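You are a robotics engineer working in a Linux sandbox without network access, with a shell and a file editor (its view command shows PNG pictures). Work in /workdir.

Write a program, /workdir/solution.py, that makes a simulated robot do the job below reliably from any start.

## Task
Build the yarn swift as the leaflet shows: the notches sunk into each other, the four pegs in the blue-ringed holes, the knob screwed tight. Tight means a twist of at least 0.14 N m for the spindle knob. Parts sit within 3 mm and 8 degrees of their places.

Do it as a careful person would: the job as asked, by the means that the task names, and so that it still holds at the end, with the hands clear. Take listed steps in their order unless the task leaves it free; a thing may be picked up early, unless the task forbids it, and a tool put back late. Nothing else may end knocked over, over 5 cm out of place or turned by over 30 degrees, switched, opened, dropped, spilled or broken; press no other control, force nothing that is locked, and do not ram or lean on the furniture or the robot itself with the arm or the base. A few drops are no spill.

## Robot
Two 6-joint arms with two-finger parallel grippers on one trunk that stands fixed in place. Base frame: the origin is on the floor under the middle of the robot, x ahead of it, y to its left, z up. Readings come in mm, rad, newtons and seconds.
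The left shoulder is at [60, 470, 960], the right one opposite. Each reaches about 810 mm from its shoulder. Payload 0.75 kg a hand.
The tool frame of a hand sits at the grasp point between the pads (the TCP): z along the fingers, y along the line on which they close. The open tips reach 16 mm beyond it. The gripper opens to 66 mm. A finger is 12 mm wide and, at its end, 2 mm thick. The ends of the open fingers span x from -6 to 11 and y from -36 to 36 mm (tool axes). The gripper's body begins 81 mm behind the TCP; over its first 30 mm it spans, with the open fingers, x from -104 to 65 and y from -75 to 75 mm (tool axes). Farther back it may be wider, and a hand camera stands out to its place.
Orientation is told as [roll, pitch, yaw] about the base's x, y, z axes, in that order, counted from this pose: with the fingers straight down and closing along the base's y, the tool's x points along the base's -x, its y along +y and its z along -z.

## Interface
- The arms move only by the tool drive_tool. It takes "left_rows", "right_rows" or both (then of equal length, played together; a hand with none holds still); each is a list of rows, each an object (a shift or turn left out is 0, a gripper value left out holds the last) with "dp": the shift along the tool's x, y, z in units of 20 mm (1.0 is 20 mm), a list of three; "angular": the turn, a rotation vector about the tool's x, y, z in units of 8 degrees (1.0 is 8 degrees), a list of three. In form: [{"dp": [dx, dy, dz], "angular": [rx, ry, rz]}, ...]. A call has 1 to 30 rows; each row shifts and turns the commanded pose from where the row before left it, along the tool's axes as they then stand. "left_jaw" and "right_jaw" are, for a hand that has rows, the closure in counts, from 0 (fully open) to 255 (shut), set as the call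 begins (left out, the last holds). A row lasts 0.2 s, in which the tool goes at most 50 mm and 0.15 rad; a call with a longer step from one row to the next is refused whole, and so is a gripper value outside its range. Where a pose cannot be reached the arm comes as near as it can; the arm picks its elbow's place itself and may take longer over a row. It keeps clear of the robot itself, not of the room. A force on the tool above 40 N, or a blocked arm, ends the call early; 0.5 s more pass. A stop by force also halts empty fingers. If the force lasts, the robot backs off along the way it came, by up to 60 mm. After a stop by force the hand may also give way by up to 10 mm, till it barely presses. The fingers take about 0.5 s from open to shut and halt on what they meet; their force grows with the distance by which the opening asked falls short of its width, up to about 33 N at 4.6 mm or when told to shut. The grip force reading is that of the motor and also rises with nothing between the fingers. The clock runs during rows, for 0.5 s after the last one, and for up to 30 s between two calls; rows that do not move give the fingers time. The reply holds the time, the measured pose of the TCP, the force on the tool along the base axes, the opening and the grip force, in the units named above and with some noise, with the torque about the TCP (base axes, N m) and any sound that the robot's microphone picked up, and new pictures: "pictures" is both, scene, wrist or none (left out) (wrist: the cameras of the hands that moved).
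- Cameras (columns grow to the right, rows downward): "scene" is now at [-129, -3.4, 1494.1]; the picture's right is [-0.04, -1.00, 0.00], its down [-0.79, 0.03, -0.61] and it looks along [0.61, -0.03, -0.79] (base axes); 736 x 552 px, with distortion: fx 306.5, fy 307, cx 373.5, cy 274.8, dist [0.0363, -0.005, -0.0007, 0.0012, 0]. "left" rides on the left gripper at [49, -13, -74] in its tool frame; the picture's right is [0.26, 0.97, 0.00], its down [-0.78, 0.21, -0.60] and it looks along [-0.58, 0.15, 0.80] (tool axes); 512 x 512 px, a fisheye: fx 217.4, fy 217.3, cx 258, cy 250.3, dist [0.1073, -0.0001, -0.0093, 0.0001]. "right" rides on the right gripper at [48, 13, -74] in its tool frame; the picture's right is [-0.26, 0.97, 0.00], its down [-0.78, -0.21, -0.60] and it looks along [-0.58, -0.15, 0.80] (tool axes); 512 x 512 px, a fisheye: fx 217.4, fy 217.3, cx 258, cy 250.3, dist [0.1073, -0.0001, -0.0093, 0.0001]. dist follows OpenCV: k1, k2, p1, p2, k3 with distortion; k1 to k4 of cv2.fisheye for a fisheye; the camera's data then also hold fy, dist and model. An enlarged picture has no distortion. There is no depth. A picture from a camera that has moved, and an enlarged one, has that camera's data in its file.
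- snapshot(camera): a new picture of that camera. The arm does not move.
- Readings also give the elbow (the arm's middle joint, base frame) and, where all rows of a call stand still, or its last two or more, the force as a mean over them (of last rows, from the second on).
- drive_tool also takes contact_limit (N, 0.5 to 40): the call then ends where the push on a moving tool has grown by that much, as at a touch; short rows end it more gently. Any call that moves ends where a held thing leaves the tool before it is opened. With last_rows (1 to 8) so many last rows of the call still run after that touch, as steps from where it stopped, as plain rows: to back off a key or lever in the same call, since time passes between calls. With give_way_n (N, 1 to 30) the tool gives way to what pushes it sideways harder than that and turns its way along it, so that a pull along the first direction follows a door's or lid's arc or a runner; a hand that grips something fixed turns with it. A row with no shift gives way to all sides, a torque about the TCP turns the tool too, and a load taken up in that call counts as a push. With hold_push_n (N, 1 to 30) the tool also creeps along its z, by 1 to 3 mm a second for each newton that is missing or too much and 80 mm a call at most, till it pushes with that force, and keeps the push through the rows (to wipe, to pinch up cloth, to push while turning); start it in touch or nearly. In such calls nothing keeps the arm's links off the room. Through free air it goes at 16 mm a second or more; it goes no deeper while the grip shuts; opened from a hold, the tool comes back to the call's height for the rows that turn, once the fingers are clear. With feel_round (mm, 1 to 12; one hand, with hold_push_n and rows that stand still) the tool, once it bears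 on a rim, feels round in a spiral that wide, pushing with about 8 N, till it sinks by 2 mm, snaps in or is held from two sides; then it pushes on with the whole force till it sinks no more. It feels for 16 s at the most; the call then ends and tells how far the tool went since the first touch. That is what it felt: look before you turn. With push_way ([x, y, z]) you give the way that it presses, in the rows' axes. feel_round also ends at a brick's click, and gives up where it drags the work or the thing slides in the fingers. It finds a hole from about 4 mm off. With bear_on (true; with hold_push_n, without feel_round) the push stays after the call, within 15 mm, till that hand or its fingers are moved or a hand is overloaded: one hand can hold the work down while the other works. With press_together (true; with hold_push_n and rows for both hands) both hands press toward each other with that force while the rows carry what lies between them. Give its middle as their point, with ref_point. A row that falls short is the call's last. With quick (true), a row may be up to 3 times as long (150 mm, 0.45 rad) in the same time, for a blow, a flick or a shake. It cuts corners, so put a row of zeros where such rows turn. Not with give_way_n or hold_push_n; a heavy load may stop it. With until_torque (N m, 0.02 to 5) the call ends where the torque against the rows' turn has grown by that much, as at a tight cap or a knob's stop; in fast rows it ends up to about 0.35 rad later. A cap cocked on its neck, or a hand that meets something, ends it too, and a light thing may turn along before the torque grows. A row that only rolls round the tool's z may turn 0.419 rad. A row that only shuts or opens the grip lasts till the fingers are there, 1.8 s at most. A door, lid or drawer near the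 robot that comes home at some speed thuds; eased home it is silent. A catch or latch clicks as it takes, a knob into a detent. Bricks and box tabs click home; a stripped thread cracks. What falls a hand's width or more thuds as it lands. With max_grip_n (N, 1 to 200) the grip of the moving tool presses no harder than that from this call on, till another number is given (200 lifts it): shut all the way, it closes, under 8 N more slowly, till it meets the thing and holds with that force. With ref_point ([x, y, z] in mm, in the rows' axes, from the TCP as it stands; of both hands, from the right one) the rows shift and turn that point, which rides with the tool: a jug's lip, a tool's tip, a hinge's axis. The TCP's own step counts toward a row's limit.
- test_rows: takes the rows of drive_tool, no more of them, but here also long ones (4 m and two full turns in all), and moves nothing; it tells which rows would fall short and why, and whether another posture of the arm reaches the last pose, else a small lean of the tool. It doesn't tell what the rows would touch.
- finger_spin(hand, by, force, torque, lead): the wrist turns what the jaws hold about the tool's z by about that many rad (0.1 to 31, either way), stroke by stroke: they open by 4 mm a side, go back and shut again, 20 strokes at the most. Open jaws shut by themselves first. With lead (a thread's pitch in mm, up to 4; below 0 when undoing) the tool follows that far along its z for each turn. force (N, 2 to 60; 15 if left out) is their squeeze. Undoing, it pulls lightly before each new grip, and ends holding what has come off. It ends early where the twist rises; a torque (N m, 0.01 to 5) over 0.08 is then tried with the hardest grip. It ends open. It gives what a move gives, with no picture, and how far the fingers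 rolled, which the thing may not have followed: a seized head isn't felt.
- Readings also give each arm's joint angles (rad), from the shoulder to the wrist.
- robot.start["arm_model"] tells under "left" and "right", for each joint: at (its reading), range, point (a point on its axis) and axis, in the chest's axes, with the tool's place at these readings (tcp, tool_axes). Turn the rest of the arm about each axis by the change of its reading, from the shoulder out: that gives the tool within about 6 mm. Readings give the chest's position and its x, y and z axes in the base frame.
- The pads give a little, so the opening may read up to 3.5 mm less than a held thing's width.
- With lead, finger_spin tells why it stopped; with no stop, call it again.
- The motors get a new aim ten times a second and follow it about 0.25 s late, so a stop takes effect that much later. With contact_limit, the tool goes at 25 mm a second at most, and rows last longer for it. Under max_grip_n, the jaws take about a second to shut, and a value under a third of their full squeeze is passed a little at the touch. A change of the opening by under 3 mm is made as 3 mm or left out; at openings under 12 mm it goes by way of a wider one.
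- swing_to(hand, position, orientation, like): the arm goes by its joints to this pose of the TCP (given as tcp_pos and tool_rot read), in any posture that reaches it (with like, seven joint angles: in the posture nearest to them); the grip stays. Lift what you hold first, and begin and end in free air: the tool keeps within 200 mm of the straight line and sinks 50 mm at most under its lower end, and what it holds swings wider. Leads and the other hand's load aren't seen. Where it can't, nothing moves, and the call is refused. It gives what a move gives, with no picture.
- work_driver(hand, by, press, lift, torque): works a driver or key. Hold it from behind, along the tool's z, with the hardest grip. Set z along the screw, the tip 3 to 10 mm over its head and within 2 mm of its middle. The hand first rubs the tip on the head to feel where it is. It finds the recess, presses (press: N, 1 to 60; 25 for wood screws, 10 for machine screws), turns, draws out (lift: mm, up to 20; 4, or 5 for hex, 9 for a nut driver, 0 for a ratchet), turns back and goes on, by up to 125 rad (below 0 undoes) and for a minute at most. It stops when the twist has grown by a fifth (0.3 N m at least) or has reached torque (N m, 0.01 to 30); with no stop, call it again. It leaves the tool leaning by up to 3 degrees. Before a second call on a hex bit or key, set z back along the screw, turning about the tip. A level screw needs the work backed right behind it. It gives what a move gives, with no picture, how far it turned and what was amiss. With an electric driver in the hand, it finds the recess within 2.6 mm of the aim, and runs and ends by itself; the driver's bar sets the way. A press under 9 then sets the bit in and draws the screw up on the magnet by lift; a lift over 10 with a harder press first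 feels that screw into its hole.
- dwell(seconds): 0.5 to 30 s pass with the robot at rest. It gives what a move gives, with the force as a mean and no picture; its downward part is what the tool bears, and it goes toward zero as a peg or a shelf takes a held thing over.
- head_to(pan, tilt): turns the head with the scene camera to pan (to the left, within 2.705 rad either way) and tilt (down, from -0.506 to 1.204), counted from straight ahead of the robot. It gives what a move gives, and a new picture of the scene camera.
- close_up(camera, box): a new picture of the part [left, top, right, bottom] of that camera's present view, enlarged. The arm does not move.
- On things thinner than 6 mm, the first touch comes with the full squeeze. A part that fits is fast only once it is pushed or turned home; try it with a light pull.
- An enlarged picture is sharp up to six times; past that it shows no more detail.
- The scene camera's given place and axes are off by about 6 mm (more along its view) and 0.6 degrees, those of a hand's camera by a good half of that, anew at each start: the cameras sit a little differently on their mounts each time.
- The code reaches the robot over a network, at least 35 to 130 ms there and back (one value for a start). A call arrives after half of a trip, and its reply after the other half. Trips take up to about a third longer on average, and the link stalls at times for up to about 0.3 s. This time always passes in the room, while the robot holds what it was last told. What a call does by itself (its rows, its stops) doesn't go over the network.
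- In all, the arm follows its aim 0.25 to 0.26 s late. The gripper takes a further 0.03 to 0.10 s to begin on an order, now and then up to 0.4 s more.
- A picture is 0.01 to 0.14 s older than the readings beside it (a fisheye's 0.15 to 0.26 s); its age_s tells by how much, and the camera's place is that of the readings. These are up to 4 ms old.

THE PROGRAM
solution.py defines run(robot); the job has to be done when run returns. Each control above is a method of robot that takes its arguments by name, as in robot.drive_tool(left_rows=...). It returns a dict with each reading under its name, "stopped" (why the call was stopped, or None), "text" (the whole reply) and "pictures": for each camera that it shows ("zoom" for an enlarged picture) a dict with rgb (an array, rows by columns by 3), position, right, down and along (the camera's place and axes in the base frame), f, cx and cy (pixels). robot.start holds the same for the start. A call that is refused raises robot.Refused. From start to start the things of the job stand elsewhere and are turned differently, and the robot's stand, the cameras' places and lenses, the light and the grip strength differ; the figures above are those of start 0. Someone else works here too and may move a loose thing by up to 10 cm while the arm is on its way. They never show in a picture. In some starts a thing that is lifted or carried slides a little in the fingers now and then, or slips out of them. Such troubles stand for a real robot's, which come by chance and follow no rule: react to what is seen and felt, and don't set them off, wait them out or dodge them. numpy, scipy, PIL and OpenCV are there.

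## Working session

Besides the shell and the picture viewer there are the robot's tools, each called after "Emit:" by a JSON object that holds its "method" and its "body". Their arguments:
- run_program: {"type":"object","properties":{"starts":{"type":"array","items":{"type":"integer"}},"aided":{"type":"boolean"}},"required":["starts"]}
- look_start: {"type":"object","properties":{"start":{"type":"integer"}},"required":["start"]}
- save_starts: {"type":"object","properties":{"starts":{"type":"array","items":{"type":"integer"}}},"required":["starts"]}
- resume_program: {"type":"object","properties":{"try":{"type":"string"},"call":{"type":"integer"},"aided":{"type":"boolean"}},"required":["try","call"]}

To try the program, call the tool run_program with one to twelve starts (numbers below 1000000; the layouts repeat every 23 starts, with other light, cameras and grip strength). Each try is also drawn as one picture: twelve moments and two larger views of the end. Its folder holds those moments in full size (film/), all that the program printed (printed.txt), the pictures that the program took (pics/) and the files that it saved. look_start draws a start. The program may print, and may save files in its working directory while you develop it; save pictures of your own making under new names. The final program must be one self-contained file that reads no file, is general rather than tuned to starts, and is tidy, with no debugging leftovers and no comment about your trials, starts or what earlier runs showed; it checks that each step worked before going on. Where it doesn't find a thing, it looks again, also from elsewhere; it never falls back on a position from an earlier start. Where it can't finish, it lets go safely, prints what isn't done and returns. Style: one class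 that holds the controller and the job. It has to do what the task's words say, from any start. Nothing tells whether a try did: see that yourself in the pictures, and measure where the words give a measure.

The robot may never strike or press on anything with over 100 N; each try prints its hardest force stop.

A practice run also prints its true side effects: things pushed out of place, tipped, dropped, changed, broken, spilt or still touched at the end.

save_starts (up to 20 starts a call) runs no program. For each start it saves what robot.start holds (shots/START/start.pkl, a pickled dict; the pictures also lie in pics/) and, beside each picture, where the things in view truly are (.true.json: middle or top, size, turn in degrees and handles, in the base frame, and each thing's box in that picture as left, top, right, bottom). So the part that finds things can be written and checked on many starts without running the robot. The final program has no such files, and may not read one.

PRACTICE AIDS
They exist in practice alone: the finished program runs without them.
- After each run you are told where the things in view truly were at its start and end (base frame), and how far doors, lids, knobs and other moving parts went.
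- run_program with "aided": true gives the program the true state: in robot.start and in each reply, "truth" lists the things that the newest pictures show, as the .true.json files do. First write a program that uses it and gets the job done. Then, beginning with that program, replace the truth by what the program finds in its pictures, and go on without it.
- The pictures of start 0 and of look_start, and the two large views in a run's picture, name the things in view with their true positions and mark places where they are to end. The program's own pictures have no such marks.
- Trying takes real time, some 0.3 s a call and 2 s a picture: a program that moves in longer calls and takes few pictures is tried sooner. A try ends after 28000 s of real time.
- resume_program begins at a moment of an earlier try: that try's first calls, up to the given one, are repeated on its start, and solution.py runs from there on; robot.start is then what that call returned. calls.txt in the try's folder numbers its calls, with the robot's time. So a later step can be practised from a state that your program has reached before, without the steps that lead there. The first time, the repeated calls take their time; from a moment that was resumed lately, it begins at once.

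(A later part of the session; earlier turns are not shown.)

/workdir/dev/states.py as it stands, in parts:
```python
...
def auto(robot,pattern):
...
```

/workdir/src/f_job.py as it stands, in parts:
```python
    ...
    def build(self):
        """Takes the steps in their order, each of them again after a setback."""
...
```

```bash
cd /workdir && cat src/f_job.py; cat dev/mk.sh dev/exp.py dev/states.py dev/brief.sh; ls dev
```

```text
    # ------------------------------------------------------------ planning

    def effort(self, arm, poses, part, gap):
        """How awkward and how cramped each tool pose is while the hand takes or leaves this part."""
        _, first, copies = np.unique(poses.round(3).reshape(-1, 16) + 0.0, return_index=True, return_inverse=True, axis=0)
        poses = poses[first]
        cost = strain(arm, poses)
        rows = np.flatnonzero(np.isfinite(cost))
        if len(rows):
            bodies = self.things(part, arm.hand) + [self.stand, self.leaflet]
            hand = arm_balls(arm, poses[rows])
            distance = np.minimum(room(hand, bodies), (hand[..., 2] - hand[..., 3]).min(1) - TABLE)
            cost[rows] += crowding(distance - 3, 20)
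            cost[rows] += crowding(room(spread_balls(poses[rows], finger_balls(gap)), bodies, 10) + 1.5, 10)
        return cost[copies.ravel()]

    def grips_for(self, arm, part, to_mount):
        """The grips in which this hand can take a part where it lies, and what each costs."""
        grips, cost = grips_of(part, to_mount, world(part)[2, :3])
        poses = world(part) @ grips
        cost += self.effort(arm, poses, part, span_of(part, grips[0]) + 9) + crowding(room(arm_balls(arm, poses), [part]), 10)
        return grips[np.isfinite(cost)], cost[np.isfinite(cost)]

    def easiest_grip(self, part, to_mount=False):
        plans = [SimpleNamespace(cost=cost, arm=arm, grip=grip)
                 for arm in self.arms for grip, cost in zip(*self.grips_for(arm, part, to_mount))]
        return min(plans, key=lambda plan: plan.cost, default=SimpleNamespace(cost=np.inf))

    def plan(self, part, seat, to_mount=False):
        """The best hand and grip for taking a part to a seat, with the turn of the seat that suits."""
        best, turns, holder = SimpleNamespace(cost=np.inf), turns_of(part), self.holder(part)
        for arm in [holder] if holder else self.arms:
            grips, cost = (inverse(part.pose)[None], np.zeros(1)) if holder else self.grips_for(arm, part, to_mount)
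            if not len(grips):
                continue
            poses = moved((seat @ turns @ grips[:, None]).reshape(-1, 4, 4), to_mount * drop_of(part) * UP)
            total = cost[:, None] + self.effort(arm, poses, part, width_of(part) + 6).reshape(len(grips), -1)
            total = with_twist(total) if is_peg(part) else total
            g, t = np.unravel_index(total.argmin(), total.shape)
            if total[g, t] < best.cost:
                best = SimpleNamespace(cost=total[g, t], arm=arm, grip=grips[g], turn=turns[t])
        return best

    def hardship(self, arm, places):
        """How badly each of these places of the held part suits the arm."""
        poses = moved(places @ inverse(arm.held.pose), (drop_of(arm.held) + 3) * UP)
        if arm.held.name == 'knob':
            return np.abs(solve(arm, poses)[:, 5] + STROKE / 2)
        return np.minimum(self.effort(arm, poses, arm.held, arm.gap + 6), 50) + np.minimum(strain(arm, poses), 500)

    def best_turn(self, arm, seat):
        turns = turns_of(arm.held)
        cost = self.hardship(arm, seat @ turns)
        return turns[(with_twist(cost) if is_peg(arm.held) else cost).argmin()]

    def loose_parts(self):
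        return self.things(self.foot, self.block, *(arm.hand for arm in self.arms))

    def reach_cost(self, part, seats):
        """Roughly how hard each of these seats is to reach; a change of hands on the way counts against it."""
        grips, cost = (values[::1 if is_bar(part) else 8] for values in grips_of(part, True))
        near, far = sorted(self.arms, key=lambda arm: np.linalg.norm(world(part)[:3, 3] - arm.shoulder))
        poses = (seats[:, None] @ grips).reshape(-1, 4, 4)
        near, far = ((strain(arm, poses).reshape(len(seats), -1) + cost).min(1) for arm in (near, far))
        return np.minimum(np.minimum(near, far + 18), 25)

    def choose_site(self):
        """Where the long foot should lie: on the table, in reach of both hands, with little to clear away."""
        sites = flats(np.arange(320, 480, 12), np.arange(-130, 131, 20), np.arange(24) * 15 * DEG)
        sites = np.concatenate([[self.foot.pose], sites])
        cost = np.r_[0, np.full(len(sites) - 1, 2.0)]
        feet, crown = spread_balls(sites, FEET), spread_balls(sites, CROWN)
        cost += 1.5 * (~self.on_table(feet, 18)).sum(1) + 20 * (~self.on_table(feet, -15)).any(1)
        cost += crowding(room(crown, [self.stand], 60) - 12, 40)
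        fixed = [part for part in self.things() if carries(self.block, part)] + [self.leaflet]
        cost += crowding(room(feet, fixed, 60) - 12, 40) + crowding(room(crown, fixed, 100) - 25, 70)
        for name in ('peg 1', 'peg 2', 'peg 3', 'peg 4', 'post'):
            cost += (np.maximum(290 - (sites @ place_of(name))[:, 0, 3], 0) / 20) ** 2
        sites, cost = sites[cost < cost.min() + 15], cost[cost < cost.min() + 15]
        for name in SEATS:
            cost += self.reach_cost(self.parts[name], sites @ place_of(name))
        for part in self.loose_parts():
            cost += in_the_way(part, sites) * (3.0 if is_bar(part) else 2.0)
        options, post = [], self.parts['post']
        for k in np.argsort(cost)[:150]:
            if options and cost[k] > min(options)[0]:
                break
            self.site = sites[k]
            aside = {part.name for part in self.loose_parts() if in_the_way(part, sites[[k]])[0]}
            self.missing |= aside
            moving = 0 if np.array_equal(sites[k], self.foot.pose) else min(self.plan(self.foot, sites[k]).cost / 2, 6)
            options.append((cost[k] + moving + min(self.onward_cost(post, world(post)), 25), k))
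            self.missing -= aside
        return sites[min(options)[1]]

    def choose_spot(self, part):
        """A plan to a free spot on the table, clear of the site, from which a part can go on to its seat."""
        spots = flats(np.arange(270, 600, 22), np.arange(-594, 600, 22), np.arange(12) * 15 * DEG if is_bar(part) else [0])
        if part is self.foot:
            spots = np.concatenate([spots, spots @ flat(0, 0, 0, np.pi)])
        balls = spread_balls(spots, part_balls(part))
        keep = self.on_table(balls, 25).all(1) & (balls[..., 0].min(1) > 250)
        spots, balls = spots[keep], balls[keep]
        cost = crowding(room(balls, self.things(part) + [self.leaflet], 60) - 20, 35)
        if part is not self.foot:
            swift = frame('swift', [rod('unknown', 125 if part.name in ('short foot', 'spacer') else 165, 0, 20),
                                    box('unknown', 0, 200, -18, 18, 0, 20)])
            swift.pose = self.site
            cost += crowding(room(balls, [swift], 60) - 15, 30)
        cost += np.linalg.norm(spots[:, :2, 3] - world(part)[:2, 3], axis=1) / 400
        far = [np.linalg.norm(spots[:, :2, 3] - arm.shoulder[:2], axis=1) for arm in self.arms]
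        best = SimpleNamespace(cost=np.inf)
        for reach in (np.min(far, 0), np.max(far, 0) - 60):
            ranking = cost + (np.maximum(reach - 520, 0) / 45) ** 2
            for _ in range(7):
                k = ranking.argmin()
                if not np.isfinite(ranking[k]):
                    break
                alike = np.linalg.norm(spots[:, :2, 3] - spots[k, :2, 3], axis=1) < 70
                ranking[alike & (np.abs(spots[:, :2, 0] @ spots[k, :2, 0]) > 0.9)] = np.inf
                option = self.plan(part, spots[k])
                if option.cost + cost[k] < best.cost:
                    option.cost += cost[k] + min(self.onward_cost(part, spots[k]), 12)
                    if option.cost < best.cost:
                        best, best.spot = option, spots[k] @ option.turn
        return best

    def onward_cost(self, part, spot):
        """How hard it will be, when its turn has come, to take a part from this spot to its place in the swift."""
        poses = {name: self.site @ place_of(name) for name in STEPS[1:STEPS.index(part.name)]} | {part.name: spot}
        present = self.parts
        self.parts = present | {name: SimpleNamespace(**dict(vars(present[name]), pose=pose, parent=None))
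                                for name, pose in poses.items()}
        cost = self.plan(self.parts[part.name], self.site @ place_of(part.name), part is not self.foot).cost
        self.parts = present
        return cost

    def choose_peg(self, part, seat):
        """Lets that peg bear this name which is easiest to take to the seat."""
        pegs = [peg for peg in self.things() if is_peg(peg) and peg.parent is self.block]
        if part.parent is self.block and part.name not in self.missing:
            easiest = min(pegs, key=lambda peg: self.plan(peg, seat, True).cost)
            part.pose, part.parent, easiest.pose, easiest.parent = easiest.pose, easiest.parent, part.pose, part.parent

    # ------------------------------------------------------------ handling

    def shut_on(self, arm, part, width):
        self.set_gap(arm, 0)
        if not width - 5 < arm.gap < width + 2:
            if part.parent is None:
                self.missing.add(part.name)
            raise Setback(f'the fingers missed the {part.name}')

    def grasp(self, part, plan):
        """Shuts the fingers on a part, by the plan's grip. Returns the way by which they came."""
        if not np.isfinite(plan.cost):
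            raise Setback(f'no hand can take the {part.name} to its place')
        arm, grip, width = plan.arm, plan.grip, span_of(part, plan.grip)
        self.park(self.other(arm))
        pose, others = world(part) @ grip, self.things(part) + [self.stand, self.leaflet]
        gap = max(width + np.array([9, 13, 18, 24]), key=lambda gap: min(
            room(spread_balls(pose[None], finger_balls(gap)), others)[0], (gap - width) / 2))
        balls = balls_of(part)[0]
        top = pose[2, 3] + 1 if is_bar(part) else (balls[:, 2] + balls[:, 3]).max()
        rise = top - carry(pose, TIPS)[:, 2].min()
        way = self.way_out(pose, gap, part) if part.parent is None else UP
        self.travel(arm, moved(pose, (rise + 25) * way), gap)
        for height in (rise + 6, 0):
            self.look_at(arm, part)
            goal = moved(world(part) @ grip, height * way)
            self.move(arm, goal, step=8)
            self.settle(arm, goal)
        self.shut_on(arm, part, width)
        return way

    def hold(self, arm, part, grip, source):
        """Notes that the part now goes with this hand, and where it can be put back."""
        attach(part, arm.hand)
        part.pose[1, 3] -= carry(part.pose, carry(grip, PINCH))[1]
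        arm.held, arm.held_gap, arm.hold, arm.source = part, arm.gap, part.pose, source

    def take(self, part, plan):
        """Takes a part by the plan's grip, lifts it and sees how it lies in the fingers."""
        if self.holder(part):
            return
        way = self.grasp(part, plan)
        arm, parent = plan.arm, part.parent
        if not self.is_toppled(part):
            self.homes[part.name] = (parent, part.pose)
        self.hold(arm, part, plan.grip, (parent, part.pose))
        if is_peg(part) and carries(self.foot, parent):
            self.twist(arm, world(part))
        self.move(arm, moved(arm.hand.pose, (30 if is_stick(part) else 20) * way), step=8)
        self.look(arm)

    def release(self, arm, parent):
        part, arm.held = arm.held, None
        self.set_gap(arm, arm.gap + 13)
        attach(part, parent)

    def is_toppled(self, part):
        """Whether a part lies on its side or back, or is held as it was taken from there."""
        return (-1 if self.holder(part) else 1) * part.pose[2, 2] < (0.4 if is_bar(part) else 0.69)

    def hand_over(self, part):
        """Takes up a toppled part and passes it to the other hand, which takes it from its upper side."""
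        if not self.holder(part):
            self.take(part, self.easiest_grip(part))
        giver = self.holder(part)
        taker, sign, gap = self.other(giver), SIDES[giver.side], width_of(part) + 24
        offers = np.array([tool_pose(MEETING, -sign * heading * DEG, lean * DEG) @ flat(0, 0, 0, roll * DEG)
                           for heading in (60, 90) for lean in (45, 68, 90) for roll in range(0, 360, 45)])
        grips, cost = grips_of(part, False)
        balls = spread_balls(world(part) @ grips, np.vstack([finger_balls(gap), finger_balls(width_of(part)), HAND_BALLS]))
        cost += crowding(self.apart(taker, balls) + 2, 15)
        poses = (offers[:, None] @ part.pose @ grips).reshape(-1, 4, 4)
        cost = cost + (strain(taker, poses) - 2 * sign * poses[:, 1, 2] + poses[:, 2, 2]).reshape(len(offers), -1)
        cost += (strain(giver, offers) + 9 * is_bar(part) * np.abs((offers @ part.pose)[:, 2, 0]))[:, None]
        offer, grip = np.unravel_index(cost.argmin(), cost.shape)
        if not np.isfinite(cost.min()):
            self.put_back(giver)
            raise Setback(f'the {part.name} cannot be passed to the other hand')
        self.travel(giver, offers[offer])
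        goal = world(part) @ grips[grip]
        self.travel(taker, goal @ flat(0, 0, -60), gap)
        self.move(taker, goal, step=8)
        self.settle(taker, goal)
        self.shut_on(taker, part, width_of(part))
        giver.held = None
        self.hold(taker, part, grips[grip], self.homes.get(part.name, giver.source))
        self.set_gap(giver, giver.gap + 24)
        self.move(giver, giver.hand.pose @ flat(0, 0, -70))
        self.park(giver)

    def set_down(self, arm, spot):
        part = arm.held
        self.travel(arm, moved(spot, 22 * UP) @ inverse(part.pose))
        self.look(arm)
        self.move(arm, moved(spot, 6 * UP) @ inverse(part.pose), step=8)
        self.move(arm, moved(spot, -1.5 * UP) @ inverse(part.pose), step=4, free=False)
        self.release(arm, None)
        part.pose = moved(spot, (part.pose - spot)[:3, 3] * (1, 1, 0))
        self.rise(arm, 45)
        self.look_at(arm, part)

    def set_aside(self, part):
        plan = self.choose_spot(part)
        self.take(part, plan)
        self.set_down(plan.arm, plan.spot)

    def clear_site(self, margin=0.0, but=None):
        for part in self.loose_parts():
            if part is not but and not is_stick(part) and in_the_way(part, self.site[None], margin)[0]:
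                self.set_aside(part)

    def fetch(self, part, seat):
        """Takes a part in a grip that suits its seat, by way of a spot on the table or the other hand if need be."""
        if is_stick(part) and self.is_toppled(part):
            self.hand_over(part)
        for _ in range(5):
            plan, holder = self.plan(part, seat, True), self.holder(part)
            if holder and np.isfinite(plan.cost) and not (part.name == 'knob' and off_axis(part)):
                return holder
            if holder and is_stick(part):
                self.put_back(holder)
            elif holder or self.is_toppled(part) or not is_stick(part) and 9 < plan.cost > self.choose_spot(part).cost:
< truncated lines 268-404 >
...t get tight')

    # ------------------------------------------------------------ the steps

    def get_ready(self):
        for arm in self.arms:
            self.anchor(arm)
        self.survey()
        for arm in self.arms:
            self.calibrate(arm)
        self.stand.pose = rigid(np.mean([arm.errors[2, :3] for arm in self.arms], 0))
        self.look_for_missing()

    def lay_long_foot(self):
        """Lays the long foot where both hands can work on it."""
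        for arm in self.arms:
            if arm.held and arm.held is not self.foot:
                self.set_aside(arm.held)
        if not self.holder(self.foot):
            self.site = self.choose_site()
            self.clear_site()
            for part in self.loose_parts():
                if not is_bar(part) and not is_stick(part) and self.onward_cost(part, part.pose) > 7:
                    self.set_aside(part)
        if np.abs((self.site - world(self.foot))[:3] / (0.05, 0.05, 0.05, 8)).max() > 1:
            if self.plan(self.foot, self.site).cost > 12:
                self.set_aside(self.foot)
            plan = self.plan(self.foot, self.site)
            self.take(self.foot, plan)
            self.set_down(plan.arm, self.site)

    def mount(self, part):
        """Brings a part to its seat and sees that it sits there."""
        parent, seat, entry = SEATS[part.name]
        parent, self.site = self.parts[parent], self.foot.pose
        if is_bar(part) and not self.holder(part):
            self.clear_site(-10, part)
        if is_peg(part):
            self.choose_peg(part, world(parent) @ seat)
        if part.name == 'knob' and part.parent is parent:
            plan = self.easiest_grip(part, True)
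            self.grasp(part, plan)
            arm = plan.arm
        else:
            arm = self.fetch(part, world(parent) @ seat)
            seat = seat @ self.best_turn(arm, world(parent) @ seat)
            self.lower(arm, parent, seat, entry)
        if is_peg(part):
            self.wedge(arm, parent, seat)
        if part.name == 'knob':
            if arm.held:
                arm.held, part.parent, part.pose = None, parent, moved(seat, drop_of(part) * UP)
            self.screw_tight(arm, part)
            self.set_gap(arm, width_of(part) + 12)
        else:
            self.release(arm, parent)
        part.pose = seat
        if part.name in ('short foot', 'upper arm'):
            self.press_home(arm, part)
        self.rise(arm, 45)
        picture = self.snapshot(arm)
        self.look(arm, self.foot, picture)
        if not self.sits(picture, part, 1.5 if is_peg(part) else 2.8):
            raise Setback(f'the {part.name} does not sit in its place')
        if part.name == 'post':
            self.align_eye(arm, part)

    def align_eye(self, arm, post):
        """Looks down on the post and turns it in its hole till its eye stands along the foot."""
        for _ in range(4):
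            self.rise(arm, 80)
            picture = self.snapshot(arm)
            self.look(arm, self.foot, picture)
            turn = eye_turn(picture, post)
            if abs(turn) < 4 * DEG:
                return
            plan = self.easiest_grip(post)
            self.grasp(post, plan)
            arm, place = plan.arm, world(post)
            self.move(arm, place @ flat(0, 0, -1, -turn) @ inverse(place) @ arm.hand.pose, free=False)
            self.set_gap(arm, arm.gap + 13)
            self.rise(arm, 45)
        print('The eye of the post may stand a little askew.')

    def check(self):
        """With the hands clear, sees that the pegs and the post still stand in their holes."""
        picture = self.survey()
        for part in filter(is_stick, self.parts.values()):
            if part.name in self.missing or not carries(self.foot, part) or not self.sits(picture, part, 6):
                self.done.discard(part.name)
                raise Setback(f'the {part.name} has left its place')

    def recover(self):
        """Gets the hands clear after a setback and brings the model up to date."""
        for arm in self.arms:
            if arm.shut and not arm.held:
                self.set_gap(arm, arm.gap + 12)
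            if arm.hand.pose[2, 3] < 880:
                self.move(arm, moved(arm.hand.pose, 20 * self.way_out(arm.hand.pose, arm.gap)), free=False)
                self.rise(arm, min(900 - arm.hand.pose[2, 3], 90), free=False)
            self.anchor(arm)
        self.survey()
        self.look_for_missing()
        self.done -= {part.name for part in self.parts.values() if is_stick(part) and not carries(self.foot, part)}
        for bar in filter(is_bar, self.things()):
            if self.is_toppled(bar):
                self.hand_over(bar)
                self.set_aside(bar)

    def next_step(self):
        return next((step for step in STEPS if step not in self.done), None)

    def do(self, step):
        needed = [name for name in (step, 'long foot') if name in self.missing]
        if step == 'overview':
            self.get_ready()
        elif needed:
            raise Setback(f'the {needed[0]} is not to be seen')
        elif step == 'long foot':
            self.lay_long_foot()
        elif step == 'final check':
            self.check()
        else:
            self.mount(self.parts[step])

    def build(self):
        """Takes the steps in their order, each of them again after a setback."""
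        setbacks, upset = dict.fromkeys(STEPS, 0), False
        while self.next_step() and setbacks[self.next_step()] < PATIENCE:
            step = self.next_step()
            try:
                if upset:
                    self.recover()
                else:
                    self.do(step)
                    self.done.add(step)
                upset = False
            except (Setback, self.robot.Refused) as setback:
                print(f'{step}: {setback}')
                setbacks[step], upset = setbacks[step] + 1, True
        self.leave()

    def leave(self):
        """Lets go of everything, takes the hands away and tells what is not done."""
        for arm in self.arms:
            try:
                if arm.held:
                    self.put_back(arm)
                elif arm.shut:
                    self.set_gap(arm, arm.gap + 12)
                self.park(arm)
            except (Setback, self.robot.Refused) as setback:
                print(f'The {arm.side} hand is not clear: {setback}')
        undone = [step for step in STEPS if step not in self.done]
        print('Not done: ' + ', '.join(undone) if undone else 'The swift is built.')


def run(robot):
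    SwiftBuilder(robot).build()
#!/bin/bash
cd /workdir; cat src/[a-z]_*.py "$@" > solution.py; python -c "import ast;ast.parse(open('solution.py').read())"


import pickle, time, os, traceback
from PIL import Image
np.set_printoptions(precision=2, suppress=True, linewidth=220)
def overlay(pic,bodies,s=1.5,reach=2):
    e=expected_edges(pic,bodies,narrow=8); off,cl=measure_edges(pic,e,reach)
    im=cv2.resize(pic['rgb'],None,fx=s,fy=s,interpolation=cv2.INTER_CUBIC).copy()
    for p,o,c in zip(e.pixels,off,cl):
        col=(0,255,255) if c>0.2 and abs(o)<1.3 else ((255,0,255) if c>0.2 else (255,0,0))
        cv2.circle(im,tuple(int(round(v)) for v in (p+0.5)*s-0.5),1,col,-1)
    return im
def F(v,n=1): return '['+' '.join(f'{x:.{n}f}' for x in v)+']'
def six(T): return F(twist_of(T)*[1,1,1,57.3,57.3,57.3])
class Spy:
    def __init__(s,robot): s.r=robot; s.n=0; s.start=robot.start; s.Refused=robot.Refused; s.truth=None; s.last=robot.start
    def __getattr__(s,name):
        def call(**k):
            s.n+=1; r=getattr(s.r,name)(**k)
            if r.get('truth'): s.truth=r['truth']
            if 'left_tcp_pos' in r: s.last=r
            odd=[l[:220] for l in r.get('text','').split('\n') if l.strip() and not l.startswith(('left_','right_','chest','head','t:','left j','right j'))]
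            if odd and name in ('drive_tool','swing_to','test_rows'): log('  !',name,odd)
            return r
        return call
OUT=None; SPY=None; PICS=True
def log(*a): print(f'[{SPY.n}]',*a,file=OUT,flush=True)
class Dev(SwiftBuilder):
    def look(s,arm,loose=None,picture=None):
        picture=picture or s.snapshot(arm); before=arm.hand.pose; P={p.name:p.pose for p in s.things()}
        r=super().look(arm,loose,picture)
        names=[p.name for p in (loose,arm.held) if p and p.name in P]
        if s.parts['lower arm'].parent is s.foot and 'lower arm' in P: names.append('lower arm')
        log('look',arm.side,'hand',six(inverse(before)@arm.hand.pose),*[f'| {n} {r[n]:.2f} {six(inverse(P[n])@s.parts[n].pose)}' for n in dict.fromkeys(names)],'' if names else {n:round(float(v),2) for n,v in r.items() if v>0})
        if PICS: Image.fromarray(overlay(picture,s.scenery())).save(f'o{SPY.n:03d}.jpg',quality=85)
        return r
    def locate(s,picture,part):
        p=part.pose; r=super().locate(picture,part)
        if r[0]>0.45 or part.parent is not None: log('  locate',part.name,part.parent and part.parent.name,F(r,2),six(inverse(p)@part.pose),'at',F(world(part)[:3,3],0))
        return r
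    def survey(s):
        pic=super().survey(); log('SURVEY missing',s.missing,'cpu',round(time.process_time()))
        if PICS: Image.fromarray(overlay(pic,s.scenery(),1)).save(f's{SPY.n:03d}.jpg',quality=85)
        return pic
    def state(s,arm,tag,goal=None):
        r=SPY.last; h=arm.side
        log(tag,'' if goal is None else F(np.r_[arm.hand.pose[:3,3]-goal[:3,3],turn_of(arm.hand.pose@inverse(goal))*57.3]),'F',F(r[h+'_wrist_force'],0),'gap',arm.gap,*(['h',F((inverse(s.goal())@world(arm.held))[:3,3])] if arm.held and getattr(s,'goal',None) else []))
    def move(s,arm,goal,**k):
        r=super().move(arm,goal,**k); s.state(arm,'  move',goal); return r
    def lower(s,arm,parent,seat,entry):
        s.goal=lambda:world(parent)@seat; n=SPY.n
        try: super().lower(arm,parent,seat,entry)
        finally: s.goal=None; log('LOWERED',SPY.n-n,'calls')
    def travel(s,arm,goal,gap=None):
        super().travel(arm,goal,gap); s.state(arm,'travel',goal)
    def set_gap(s,arm,gap):
        r=super().set_gap(arm,gap); s.state(arm,'  gap'); return r
    def grasp(s,part,plan):
        if plan.cost<1e9: log('TAKE',part.name,plan.arm.side,'cost',round(plan.cost,1),'at',F(carry(plan.grip,PINCH),0),'z',F(plan.grip[:3,2],2),'cpu',round(time.process_time()))
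        r=super().grasp(part,plan)
        if r[2]<np.linalg.norm(r): log('WAY',F(r))
        return r
    def stroke(s,arm,*a,**k):
        r=super().stroke(arm,*a,**k); log('  stroke',a[1:],'q6',round(arm.joints[5],2),'tcp',F((inverse(world(s.foot))@arm.hand.pose)[:3,3]),'M',SPY.last[arm.side+'_moment'][2],'F',SPY.last[arm.side+'_wrist_force'][2]); return r
    def press_home(s,*a):
        r=super().press_home(*a); log('PRESSED',round(r,1)); return r
    def twist(s,arm,place): log('TWIST'); super().twist(arm,place)
    def follow_slide(s,arm,*a):
        h=arm.hold; super().follow_slide(arm,*a)
        if arm.hold is not h: log('SLIDE',arm.held.name,six(rigid(-PINCH)@arm.hold@inverse(h)@rigid(PINCH)))
    def release(s,arm,parent):
        part=arm.held
        if parent: log('RELEASE',part.name,six(inverse(world(parent)@SEATS[part.name][1])@world(part)))
        super().release(arm,parent)
    def choose_site(s):
        t=time.process_time(); r=super().choose_site(); log('SITE',six(r),'from',six(s.foot.pose),round(time.process_time()-t,1)); return r
    def choose_spot(s,part,*a):
        t=time.process_time(); r=super().choose_spot(part,*a); log('SPOT',part.name,round(r.cost,1),six(r.spot) if r.cost<1e9 else '',round(time.process_time()-t,1)); return r
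    def do(s,step):
        keep(s,f'c{SPY.n}'); log('STEP',step,'t',SPY.last['t'])
        try: super().do(step)
        except Exception as e: log('SETBACK',repr(e)); raise
    def recover(s):
        keep(s,f'c{SPY.n}'); log('RECOVER')
        try: super().recover()
        except Exception as e: log('SETBACK',repr(e)); raise
    def leave(s):
        super().leave(); log('END',[k for k in STEPS if k not in s.done],'t',SPY.last['t'],'cpu',round(time.process_time()),'arms',round(yaw_of(s.parts['lower arm'].pose)/DEG,1))
    def zoom(s,point,size=60):
        w=s.robot.snapshot(camera='scene')['pictures']['scene']; u,v=project(w,carry(inverse(s.head.pose),[point]))[0][0]
        z=s.robot.close_up(camera='scene',box=[u-size,v-size*.75,u+size,v+size*.75])['pictures']['zoom']
        Image.fromarray(z['rgb']).save(f'z{SPY.n:03d}.jpg',quality=92)
def begin(robot):
    global OUT,SPY
    OUT=open('out.txt','w'); SPY=Spy(robot); return Dev(SPY)
def keep(b,name):
    if PICS: pickle.dump({k:v for k,v in b.__dict__.items() if k not in('robot','goal')},open(name+'.pkl','wb'))
def resume(robot,folder,n):
    global OUT,SPY
    OUT=open('out.txt','w'); SPY=Spy(robot); SPY.n=n; b=Dev.__new__(Dev); b.__dict__.update(pickle.load(open(f'/workdir/runs/{folder}/c{n}.pkl','rb'))); b.robot=SPY
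    for name,new in kit().items():
        old=b.parts[name]; old.__dict__.update({k:v for k,v in new.__dict__.items() if k not in('pose','parent')})
    b.__dict__.setdefault('homes',{})
    for a in b.arms: a.__dict__.setdefault('held_gap',a.gap)
    return b
def truth(b,arm,tag,*names):
    r=b.robot.snapshot(camera=arm.side if arm else 'scene')
    log('TRUTH',tag,*[f"| {t['name'][:10]} {F(t['centre'],0)} y{t['yaw']:.0f} t{t['tilt']}" for t in r.get('truth') or [] if any(n in t['name'] for n in names)])
def run(robot):
    begin(robot).build()
import glob,re
def auto(robot,pattern):
    t=robot.start['t']; best=[]
    for f in glob.glob(f'/workdir/runs/{pattern}/calls.txt'):
        d=os.path.dirname(f)
        for l in open(f):
            w=l.split()
            if w and w[0].isdigit() and os.path.exists(f'{d}/c{w[0]}.pkl') and abs(float(w[1])-t)<2.5:
                s=pickle.load(open(f'{d}/c{w[0]}.pkl','rb'))
                best.append((abs(float(w[1])-t)*0.01+sum(np.abs(a.joints-solve(a,read_pose(robot.start,a.side))).sum() for a in s['arms']),os.path.basename(d),int(w[0])))
    return resume(robot,*min(best)[1:])
#!/bin/bash
grep -hE "STEP|SETBACK|SLIDE|TWIST|LOWERED|RELEASE|PRESSED|END|  locate (peg|post)" runs/$1/out.txt | awk '/STEP/{printf "\n%s %s %s %s:", $1,$3,$4,($4=="t"?"":"")} /LOWERED/{printf " L%s",$3} /TWIST/{printf " tw"} /SLIDE/{printf " sl"} /PRESSED/{printf " P%s",$3} /SETBACK/{printf " !!"} /RELEASE/{match($0,/\[[^]]*\]$/); split(substr($0,RSTART+1,RLENGTH-2),a," "); printf " R(%s %s %s)",a[1],a[2],a[3]} /locate/{match($0,/\[[0-9.]+ [0-9.]+\] \[[^]]*\]/); last=substr($0,RSTART,RLENGTH)} /END/{printf "\n%s\n",$0}'
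base.py
brief.sh
cal.pkl
col.py
dry.py
exp.py
exp_survey.py
lay.py
mk.sh
mont.py
rect.py
src_1300
src_1445
src_2120
states.py
sub.py
t1.py
t10.py
t11.py
t12.py
t13.py
t14.py
t15.py
t16.py
t17.py
t18.py
t2.py
t3.py
t4.py
t5.py
t6.py
t7.py
t8.py
t9.py
viz.py
x1.py
x10.py
x11.py
x12.py
x2.py
x3.py
x4.py
x5.py
x6.py
x7.py
x8.py
x9.py
```

```bash
cd /workdir && sed -n 84,182p src/e_job.py
```

```text
    def drive(self, arm, path, gap=None, free=True):
        """Leads the arm through these joint readings, allowing for its droop and its joints' friction."""
        before, last, way, commands = arm.joints, arm.joints, np.zeros(6), []
        for joints in path:
            moves = np.abs(joints - last) > 0.001
            way, last = np.where(moves, np.sign(joints - last), way), np.where(moves, joints, last)
            commands.append(command_for(arm, joints, way))
        if self.lead(arm, commands, gap):
            raise Setback(f'the {arm.side} hand was stopped on its way')
        if free:
            learn_lags(arm, before, way)

    def move(self, arm, goal, step=15.0, free=True):
        """A straight move of the tool to a true pose; free tells that it is not meant to touch anything."""
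        self.drive(arm, [readings_for(arm, pose) for pose in between(arm.hand.pose, goal, step)], free=free)

    def rise(self, arm, height, **options):
        self.move(arm, moved(arm.hand.pose, height * UP), **options)

    def settle(self, arm, goal, point=PINCH, tolerance=1.3):
        """Repeats a move till this point of the tool is where the goal puts it."""
        for _ in range(3):
            miss = (carry(arm.hand.pose, point) - carry(goal, point)) * (1, 1, 0.5)
            if np.linalg.norm(miss) < tolerance and np.linalg.norm(turn_of(inverse(goal) @ arm.hand.pose)) < 0.02:
                break
            self.move(arm, goal)

    def set_gap(self, arm, gap):
        self.lead(arm, [], gap)

    def things(self, *but):
        """The parts whose places are known, without these and what they carry."""
        but += tuple(self.parts[name] for name in self.missing)
        return [part for part in self.parts.values() if not any(carries(node, part) for node in but)]

    def holder(self, part):
        return next((arm for arm in self.arms if arm.held is part), None)

    def other(self, arm):
        return self.arms[arm is self.arms[0]]

    def clearance(self, arm, poses, gap):
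        """How much room the whole arm and what it holds have at each of these tool poses."""
        balls = finger_balls(gap)
        if arm.held:
            balls = np.vstack([balls, spread_balls(arm.held.pose[None], part_balls(arm.held))[0]])
        balls = np.hstack([spread_balls(poses, balls), arm_balls(arm, poses)])
        distance = room(balls, self.things(arm.hand) + [self.stand, self.leaflet])
        return np.minimum(np.minimum(distance, (balls[..., 2] - balls[..., 3]).min(1) - TABLE), self.apart(arm, balls))

    def apart(self, arm, balls):
        """How far each set of balls keeps from the other arm, less a margin."""
        other = self.other(arm)
        pose = other.hand.pose[None]
        least = np.full(balls.shape[:2], np.inf)
        for *centre, radius in np.hstack([arm_balls(other, pose), spread_balls(pose, finger_balls(other.gap))])[0]:
            least = np.minimum(least, np.linalg.norm(balls[..., :3] - centre, axis=2) - balls[..., 3] - radius)
        return least.min(1) - 10

    def travel(self, arm, goal, gap=None):
        """Takes the tool to a pose in free air, by the lowest way that keeps clear of everything."""
        start, widest, best = arm.hand.pose, max(arm.gap, gap or 0), (-np.inf, None)
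        low = min(start[2, 3], goal[2, 3])
        for height in low + np.array([0, 25, 50, 75, 100, 130, 160, 200, 250, 300]):
            raised = [moved(pose, max(height - pose[2, 3], 0) * UP) for pose in (start, goal)]
            ends = [np.clip(readings_for(arm, pose), arm.lowest, arm.highest) for pose in raised]
            path = [readings_for(arm, pose) for pose in between(start, raised[0], 20)]
            path += list(np.linspace(*ends, int(np.max(np.abs(ends[1] - ends[0]) / JOINT_PACE)) + 2))
            path += [readings_for(arm, pose) for pose in between(raised[1], goal, 20)]
            path = np.clip(path, arm.lowest, arm.highest)
            poses = np.array([true_pose(arm, joints) for joints in path])
            distance = self.clearance(arm, poses, widest)
            away = [np.linalg.norm(poses[:, :2, 3] - end[:2, 3], axis=1) + 150 * np.abs(path - joints)[:, 3:].max(1)
                    for end, joints in zip((start, goal), ends)]
            wanted = np.minimum(np.minimum(distance[0] + 0.4 * away[0], distance[-1] + 0.4 * away[1]) - 4, 20)
            spare = np.min(distance - wanted)
            best = max(best, (spare, path), key=lambda option: option[0])
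            if spare >= 0:
                break
        if best[0] < -12 or np.linalg.norm(poses[-1, :3, 3] - goal[:3, 3]) > 20:
            raise Setback(f'there is no free way for the {arm.side} hand')
        self.drive(arm, best[1], gap)

    def way_out(self, pose, gap, part=None):
        """The way, per mm of height, by which the fingers leave a pose, with a part if given: straight up unless
        the stand or the swift overhangs them."""
        balls = spread_balls(pose[None], finger_balls(gap))[0]
        balls = np.vstack([balls, balls_of(part)[0]]) if part else balls
        above = [self.stand] + [body for body in self.things() if body.name in ('lower arm', 'upper arm') and body.name in self.done]

        def clear(way):
            shifts = np.array([rigid(min(height, 20) * (way - UP) + height * UP) for height in range(20, 130, 10)])
            return room(spread_balls(shifts, balls), above, 14).min()

        ways = [UP + slant * unit(pose[:3, 0] * (1, 1, 0)) for slant in (0, 0.6, -0.6, 1.2, -1.2, 2, -2)]
        return max(ways, key=lambda way: clear(way) - 4 * np.linalg.norm(way))

    def park(self, arm):
```

```bash
cd /workdir && sed -n 262,408p src/f_job.py; cat dev/x9.py dev/x10.py dev/x11.py dev/x12.py dev/sub.py; grep -n "^1[56][0-9]" runs/048_start124/calls.txt | head -12 | cut -c1-120; ls runs/048_start124/*.pkl
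```

```text
            plan, holder = self.plan(part, seat, True), self.holder(part)
            if holder and np.isfinite(plan.cost) and not (part.name == 'knob' and off_axis(part)):
                return holder
            if holder and is_stick(part):
                self.put_back(holder)
            elif holder or self.is_toppled(part) or not is_stick(part) and 9 < plan.cost > self.choose_spot(part).cost:
                self.set_aside(part)
            else:
                self.take(part, plan)
        raise Setback(f'no hand has got a good grip on the {part.name}')

    def put_back(self, arm):
        parent, pose = arm.source
        if not self.is_toppled(arm.held):
            turns = turns_of(arm.held)
            pose = pose @ turns[self.hardship(arm, world(parent) @ pose @ turns).argmin()]
        if parent is None:
            self.set_down(arm, pose)
        else:
            self.lower(arm, parent, pose, SEATS[arm.held.name][2])
            self.release(arm, parent)
            self.rise(arm, 45)

    def twist(self, arm, place):
        """Turns the held peg in its hole by an eighth of a turn, which wedges it if it is free and frees it if not."""
        part, turns = arm.held, np.array([flat(0, 0, 0, sign * np.pi / 4) for sign in (1, -1)])
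        arm.hold = part.pose = part.pose @ inverse(turns[self.hardship(arm, place @ turns).argmin()])
        self.move(arm, place @ inverse(part.pose), free=False)

    def wedge(self, arm, parent, seat):
        """Makes the held peg fast in its hole, and swings the arms by it till they stand as the leaflet shows."""
        sunk, cross = rigid(turn=(0, 3 / seat[0, 3], 0)) @ seat, self.parts['lower arm']
        self.twist(arm, world(parent) @ sunk)
        for _ in range(12):
            seen = carry(inverse(self.foot.pose), world(arm.held)[:3, 3]), (inverse(self.foot.pose) @ world(parent) @ seat)[:3, 3]
            cross.pose = flat(0, 0, 0, np.arctan2(*seen[0][1::-1]) - np.arctan2(*seen[1][1::-1])) @ cross.pose
            off = wrap(yaw_of(cross.pose) - np.pi / 4, np.pi)
            if abs(off) < 2.5 * DEG:
                break
            cross.pose = flat(0, 0, 0, -np.clip(off, -0.15, 0.15)) @ cross.pose
            self.move(arm, world(parent) @ sunk @ inverse(arm.held.pose), step=6, free=False)

    def lower(self, arm, parent, seat, entry):
        """Lowers the held part over the spindle or into its hole, backing off and aiming anew where it catches."""
        part, offset = arm.held, np.eye(4)
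        end = -4.5 if is_peg(part) and parent is not self.block else drop_of(part)

        def goal(height):
            return world(parent) @ moved(seat @ offset, height * UP) @ inverse(part.pose)

        def now():
            return inverse(world(parent) @ seat) @ world(part)

        def sinks():
            height = now()[2, 3]
            while height > end + 3:
                stride = 6 if is_stick(part) and height > entry - 4 else 9 if height > entry - 16 else 14
                start, target = height, max(height - stride, end - 2)
                self.move(arm, goal(target), step=4, free=False)
                height = now()[2, 3]
                if height > start - 0.35 * (start - target) and height > end + 3:
                    return False
            return np.hypot(*now()[:2, 3]) < 8

        self.travel(arm, goal(entry + 20))
        level = entry
        for attempt, (x, y, yaw) in enumerate(PROBES):
            self.look_at(arm, parent if is_peg(part) else lineage(parent)[-1])
            if level < entry - 15:
                offset = flat(*now()[:2, 3], 0, yaw * DEG)
            else:
                offset = flat(x, y, 0) if level > entry - 5 else flat(x / 2, y / 2, 0)
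            self.move(arm, goal(level + 4), step=5)
            if not attempt:
                self.look(arm)
            self.settle(arm, goal(level + 4), carry(part.pose, (0, 0, 0)), 0.9)
            if sinks():
                return
            if is_peg(part) and attempt % 2 and now()[2, 3] < entry - 8:
                self.twist(arm, world(part))
                if sinks():
                    return
            level = entry if is_stick(part) else now()[2, 3]
            self.rise(arm, level + 6 - now()[2, 3], step=5, free=False)
        raise Setback(f'the {part.name} does not go down')

    def press_home(self, arm, part):
        """Presses a notched bar down with the fingertips on both sides of the spindle; tells how high it stays."""
        top = world(part)[2, 3] + part.top

        def above():
            return carry(arm.hand.pose, TIPS)[:, 2].min() - top

        self.rise(arm, 8 + drop_of(part) - above())
        self.set_gap(arm, 19)
        place = moved(arm.hand.pose, -above() * UP)
        for _ in range(4):
            height = above()
            self.move(arm, moved(place, max(height - 16, -7) * UP), step=5, free=False)
            if above() < 2 or above() > height - 2:
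                break
        return above()

    def roll(self, arm, angle, pace, **options):
        """Turns the wrist alone to this angle. Tells whether it was stopped."""
        rolls = np.linspace(arm.command[5], angle, int(abs(angle - arm.command[5]) / pace) + 2)[1:]
        return self.lead(arm, [np.r_[arm.command[:5], roll] for roll in rolls], **options)

    def stroke(self, arm, hub, angle, pace, press, torque):
        """Rolls the wrist while pressing down as if the hand had to go press mm below the hub.

        Tells whether the twist has grown to the given torque."""
        low, high = (command_for(arm, readings_for(arm, moved(hub, -depth * UP)), 0)[:5] for depth in (press, 0))
        self.lead(arm, [np.r_[low, arm.command[5]]])
        if self.roll(arm, angle, pace, until_torque=torque):
            return True
        self.lead(arm, [np.r_[high, arm.command[5]]])
        return False

    def screw_tight(self, arm, knob):
        """Turns the gripped knob down till it is tight. The hand's push keeps the swift from turning along."""
        start = hub = arm.hand.pose
        snug = False
        for _ in range(24):
            if arm.joints[5] > STROKE / 2 - 0.3:
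                self.set_gap(arm, width_of(knob) + 12)
                self.roll(arm, -STROKE / 2, 0.38)
                self.look_at(arm, self.foot)
                hub = moved(start, carry(world(knob), (0, 0, 14 + PINCH[2])) - start[:3, 3])
                self.settle(arm, hub, np.zeros(3), 1.5)
                self.set_gap(arm, 0)
                if arm.gap < 25:
                    self.missing.add(knob.name)
                    raise Setback('the fingers missed the knob')
            before = arm.joints[5]
            if not snug:
                snug = self.stroke(arm, hub, STROKE / 2, 0.25, 17, SNUG)
            elif self.stroke(arm, hub, before + 0.7, 0.04, 24, TIGHT):
                return
            else:
                snug = False
            knob.pose = flat(0, 0, max(knob.pose[2, 3] - (arm.joints[5] - before) / (2 * np.pi), 78))
        raise Setback('the knob does not get tight')

    # ------------------------------------------------------------ the steps

    def get_ready(self):
def post(b,tag):
    T=b.robot.snapshot(camera='scene')['truth']; r=SPY.last
    for t in T:
        if 'post' in t['name']: log('P',tag,F(t['centre'],0),f"t{t['tilt']}",'true-model',round(wrap(t['yaw']-yaw_of(world(b.parts['post']))/DEG,180)),'true',t['yaw'])
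class Dev(Dev):
    def set_gap(s,arm,gap):
        post(s,'before gap'); super().set_gap(arm,gap); post(s,'after gap')
    def look(s,*a,**k):
        r=super().look(*a,**k)
        if a[0].held: post(s,'look')
        return r
    def mount(s,part):
        try: super().mount(part)
        finally: post(s,'END')
def run(robot):
    auto(robot,'048*').build()
def run(robot):
    resume(robot,'035_start23',158).build()
class Stop(BaseException): pass
class Dev(Dev):
    def lead(s,arm,commands,*a,**k):
        r=super().lead(arm,commands,*a,**k)
        if SPY.n>305: log('   cmd',F(arm.command,2),'is',F(arm.joints,2),SPY.last[arm.side+'_joint angles'])
        if SPY.n>312: raise Stop()
        return r
def run(robot):
    try: resume(robot,'048_start134',274).build()
    except Stop: pass
import re
def run(robot):
    b=resume(robot,'048_start124',163); arm=b.arms[0]
    b.travel(arm,tool_pose((330,60,940),-160*DEG,20*DEG),41)
    cur=chain(arm,arm.command)[0]
    for z in (750,800,850):
      for heading in (180,-150,-120,-90,0):
        row=[]
        for lean in (-25,0,12,24,36,44,51,58,65):
            if heading==0: lean=-lean
            P=[cur,tool_pose((340,25,900),heading*DEG,lean*DEG)]+[tool_pose((x,25,z),heading*DEG,lean*DEG) for x in np.arange(300,160,-5)]
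            try: t=robot.test_rows(left_rows=rows_through(P))['text']
            except robot.Refused as e: t=str(e); print(t)
            m=re.search(r'\(row (\d+): ([^;]*)',t)
            row.append(f"{lean}:{300-5*(int(m[1])-3)}{'' if 'body' in m[2] else '?'}" if m else f'{lean}:ok')
        print(z,heading,*row)
import glob
def sub(old,new):
    hits=[f for f in sorted(glob.glob('/workdir/src/[a-z]_*.py')) for _ in range(open(f).read().count(old))]
    assert len(hits)==1,(old,hits)
    s=open(hits[0]).read(); open(hits[0],'w').write(s.replace(old,new))
150:150 323.1 s snapshot
151:151 324.6 s drive_tool
152:152 325.9 s drive_tool
153:153 327.1 s drive_tool
154:154 328.8 s drive_tool
155:155 330.5 s drive_tool
156:156 331.9 s drive_tool
157:157 333.6 s drive_tool
158:158 335.0 s drive_tool
159:159 336.7 s drive_tool
160:160 338.5 s drive_tool
161:161 340.4 s drive_tool
runs/048_start124/c0.pkl
runs/048_start124/c106.pkl
runs/048_start124/c135.pkl
runs/048_start124/c163.pkl
runs/048_start124/c176.pkl
runs/048_start124/c184.pkl
runs/048_start124/c197.pkl
runs/048_start124/c205.pkl
runs/048_start124/c209.pkl
runs/048_start124/c245.pkl
runs/048_start124/c251.pkl
runs/048_start124/c288.pkl
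runs/048_start124/c293.pkl
runs/048_start124/c328.pkl
runs/048_start124/c33.pkl
runs/048_start124/c49.pkl
runs/048_start124/c75.pkl
```

```bash
cd /workdir && cat > dev/x13.py <<'E'
def run(robot):
    auto(robot,'0[34][58]*').build()
E
dev/mk.sh dev/exp.py dev/states.py dev/x13.py
```

```text
(no output)
```

Emit:
{"method": "resume_program", "body": {"try": "048_start124", "call": 163}}

```text
start 124: the program ran to its end; ended at 770 s after 234 calls; force stops 0; side effects: none; picture: runs/055_start124/film.png
truly, at the start (base frame, mm): long swift foot middle [409.0, -12.0, 785.0], turned -62.0 degrees; short swift foot middle [379.0, 274.0, 750.0], turned 172.0 degrees; tall spacer middle [365.0, -207.0, 755.0], turned 158.0 degrees; lower swift arm middle [324.0, 443.0, 749.0], turned 9.0 degrees; upper swift arm middle [377.0, 343.0, 749.0], turned 0.0 degrees; nylon washer middle [189.0, 25.0, 745.0], turned -109.0 degrees; skein peg middle [503.0, -207.0, 802.0], turned -68.0 degrees; skein peg middle [519.0, -247.0, 802.0], turned -68.0 degrees; skein peg middle [535.0, -287.0, 802.0], turned -68.0 degrees; skein peg middle [551.0, -327.0, 802.0], turned -68.0 degrees; yarn guide post middle [567.0, -367.0, 810.0], turned -68.0 degrees; spindle knob middle [313.0, -379.0, 751.0], turned -77.0 degrees; peg block middle [535.0, -287.0, 752.0], turned -68.0 degrees; swift leaflet middle [719.0, -38.0, 873.0], turned -89.0 degrees
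truly, at the end (base frame, mm): long swift foot middle [421.0, -36.0, 785.0], turned -31.0 degrees; short swift foot middle [386.0, -15.0, 750.0], turned -121.0 degrees; tall spacer middle [386.0, -15.0, 775.0], turned 126.0 degrees; lower swift arm middle [387.0, -15.0, 799.0], turned -167.0 degrees; upper swift arm middle [387.0, -14.0, 799.0], turned 103.0 degrees; nylon washer middle [387.0, -15.0, 813.0], turned -49.0 degrees; skein peg middle [280.0, -40.0, 847.0], turned 103.0 degrees; skein peg middle [493.0, 11.0, 847.0], turned 14.0 degrees; skein peg middle [361.0, 92.0, 847.0], turned 14.0 degrees; skein peg middle [412.0, -121.0, 847.0], turned -75.0 degrees; yarn guide post middle [542.0, -110.0, 806.0], turned -30.0 degrees; spindle knob middle [386.0, -15.0, 830.0], turned -1.0 degrees
The swift is built.
```

Emit:
{"method": "resume_program", "body": {"try": "048_start131", "call": 58}}

```text
start 131: the program ran to its end; ended at 1039 s after 492 calls; force stops 0; side effects: none; picture: runs/056_start131/film.png
truly, at the start (base frame, mm): long swift foot middle [460.0, -50.0, 785.0], turned -171.0 degrees; short swift foot middle [399.0, 166.0, 750.0], turned 174.0 degrees; tall spacer middle [298.0, -269.0, 755.0], turned 74.0 degrees; lower swift arm middle [563.0, 377.0, 749.0], turned 172.0 degrees; upper swift arm middle [554.0, 279.0, 749.0], turned -7.0 degrees; nylon washer middle [374.0, -281.0, 745.0], turned -170.0 degrees; skein peg middle [628.0, -303.0, 802.0], turned -110.0 degrees; skein peg middle [613.0, -344.0, 802.0], turned -110.0 degrees; skein peg middle [599.0, -384.0, 802.0], turned -110.0 degrees; skein peg middle [584.0, -424.0, 802.0], turned -110.0 degrees; yarn guide post middle [569.0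, -465.0, 810.0], turned -110.0 degrees; spindle knob middle [490.0, -384.0, 751.0], turned -146.0 degrees
truly, at the end (base frame, mm): long swift foot middle [358.0, -52.0, 785.0], turned -90.0 degrees; short swift foot middle [358.0, -12.0, 750.0], turned 0.0 degrees; tall spacer middle [358.0, -12.0, 775.0], turned -16.0 degrees; lower swift arm middle [359.0, -12.0, 799.0], turned 136.0 degrees; upper swift arm middle [359.0, -12.0, 799.0], turned 46.0 degrees; nylon washer middle [359.0, -12.0, 813.0], turned -119.0 degrees; skein peg middle [437.0, -89.0, 847.0], turned -57.0 degrees; skein peg middle [280.0, 62.0, 847.0], turned 46.0 degrees; skein peg middle [282.0, -91.0, 847.0], turned 59.0 degrees; skein peg middle [436.0, 67.0, 847.0], turned 45.0 degrees; yarn guide post middle [359.0, -194.0, 806.0], turned 90.0 degrees; spindle knob middle [358.0, -12.0, 830.0], turned -102.0 degrees
short foot: the short foot is not to be seen
lower arm: the lower arm has slipped out of the fingers
upper arm: the upper arm has slipped out of the fingers
final check: the peg 3 has left its place
peg 3: the peg 3 is not where it was
The swift is built.
```

Emit:
{"method": "resume_program", "body": {"try": "035_start23", "call": 158}}

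```text
start 23: the program ran to its end; ended at 970 s after 320 calls; force stops 0; side effects: none; picture: runs/057_start23/film.png
truly, at the start (base frame, mm): long swift foot middle [569.0, -20.0, 785.0], turned 106.0 degrees; short swift foot middle [376.0, 194.0, 750.0], turned 92.0 degrees; tall spacer middle [464.0, -234.0, 755.0], turned -120.0 degrees; lower swift arm middle [567.0, 456.0, 749.0], turned 180.0 degrees; upper swift arm middle [583.0, 361.0, 749.0], turned -13.0 degrees; nylon washer middle [458.0, 30.0, 745.0], turned 166.0 degrees; skein peg middle [637.0, -230.0, 802.0], turned -104.0 degrees; skein peg middle [626.0, -271.0, 802.0], turned -104.0 degrees; skein peg middle [616.0, -313.0, 802.0], turned -104.0 degrees; skein peg middle [605.0, -355.0, 802.0], turned -104.0 degrees; yarn guide post middle [595.0, -397.0, 810.0], turned -104.0 degrees; spindle knob middle [491.0, -369.0, 751.0], turned -67.0 degrees
truly, at the end (base frame, mm): long swift foot middle [432.0, -40.0, 785.0], turned -28.0 degrees; short swift foot middle [396.0, -21.0, 750.0], turned -118.0 degrees; tall spacer middle [396.0, -21.0, 775.0], turned -150.0 degrees; lower swift arm middle [396.0, -21.0, 799.0], turned 17.0 degrees; upper swift arm middle [396.0, -21.0, 799.0], turned -72.0 degrees; nylon washer middle [396.0, -21.0, 813.0], turned 148.0 degrees; skein peg middle [501.0, 10.0, 847.0], turned 16.0 degrees; skein peg middle [291.0, -54.0, 847.0], turned -74.0 degrees; skein peg middle [362.0, 83.0, 847.0], turned 17.0 degrees; skein peg middle [428.0, -126.0, 847.0], turned -74.0 degrees; yarn guide post middle [557.0, -106.0, 806.0], turned -28.0 degrees; spindle knob middle [396.0, -21.0, 830.0], turned 85.0 degrees
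lower arm: the lower arm is not to be seen
The swift is built.
```

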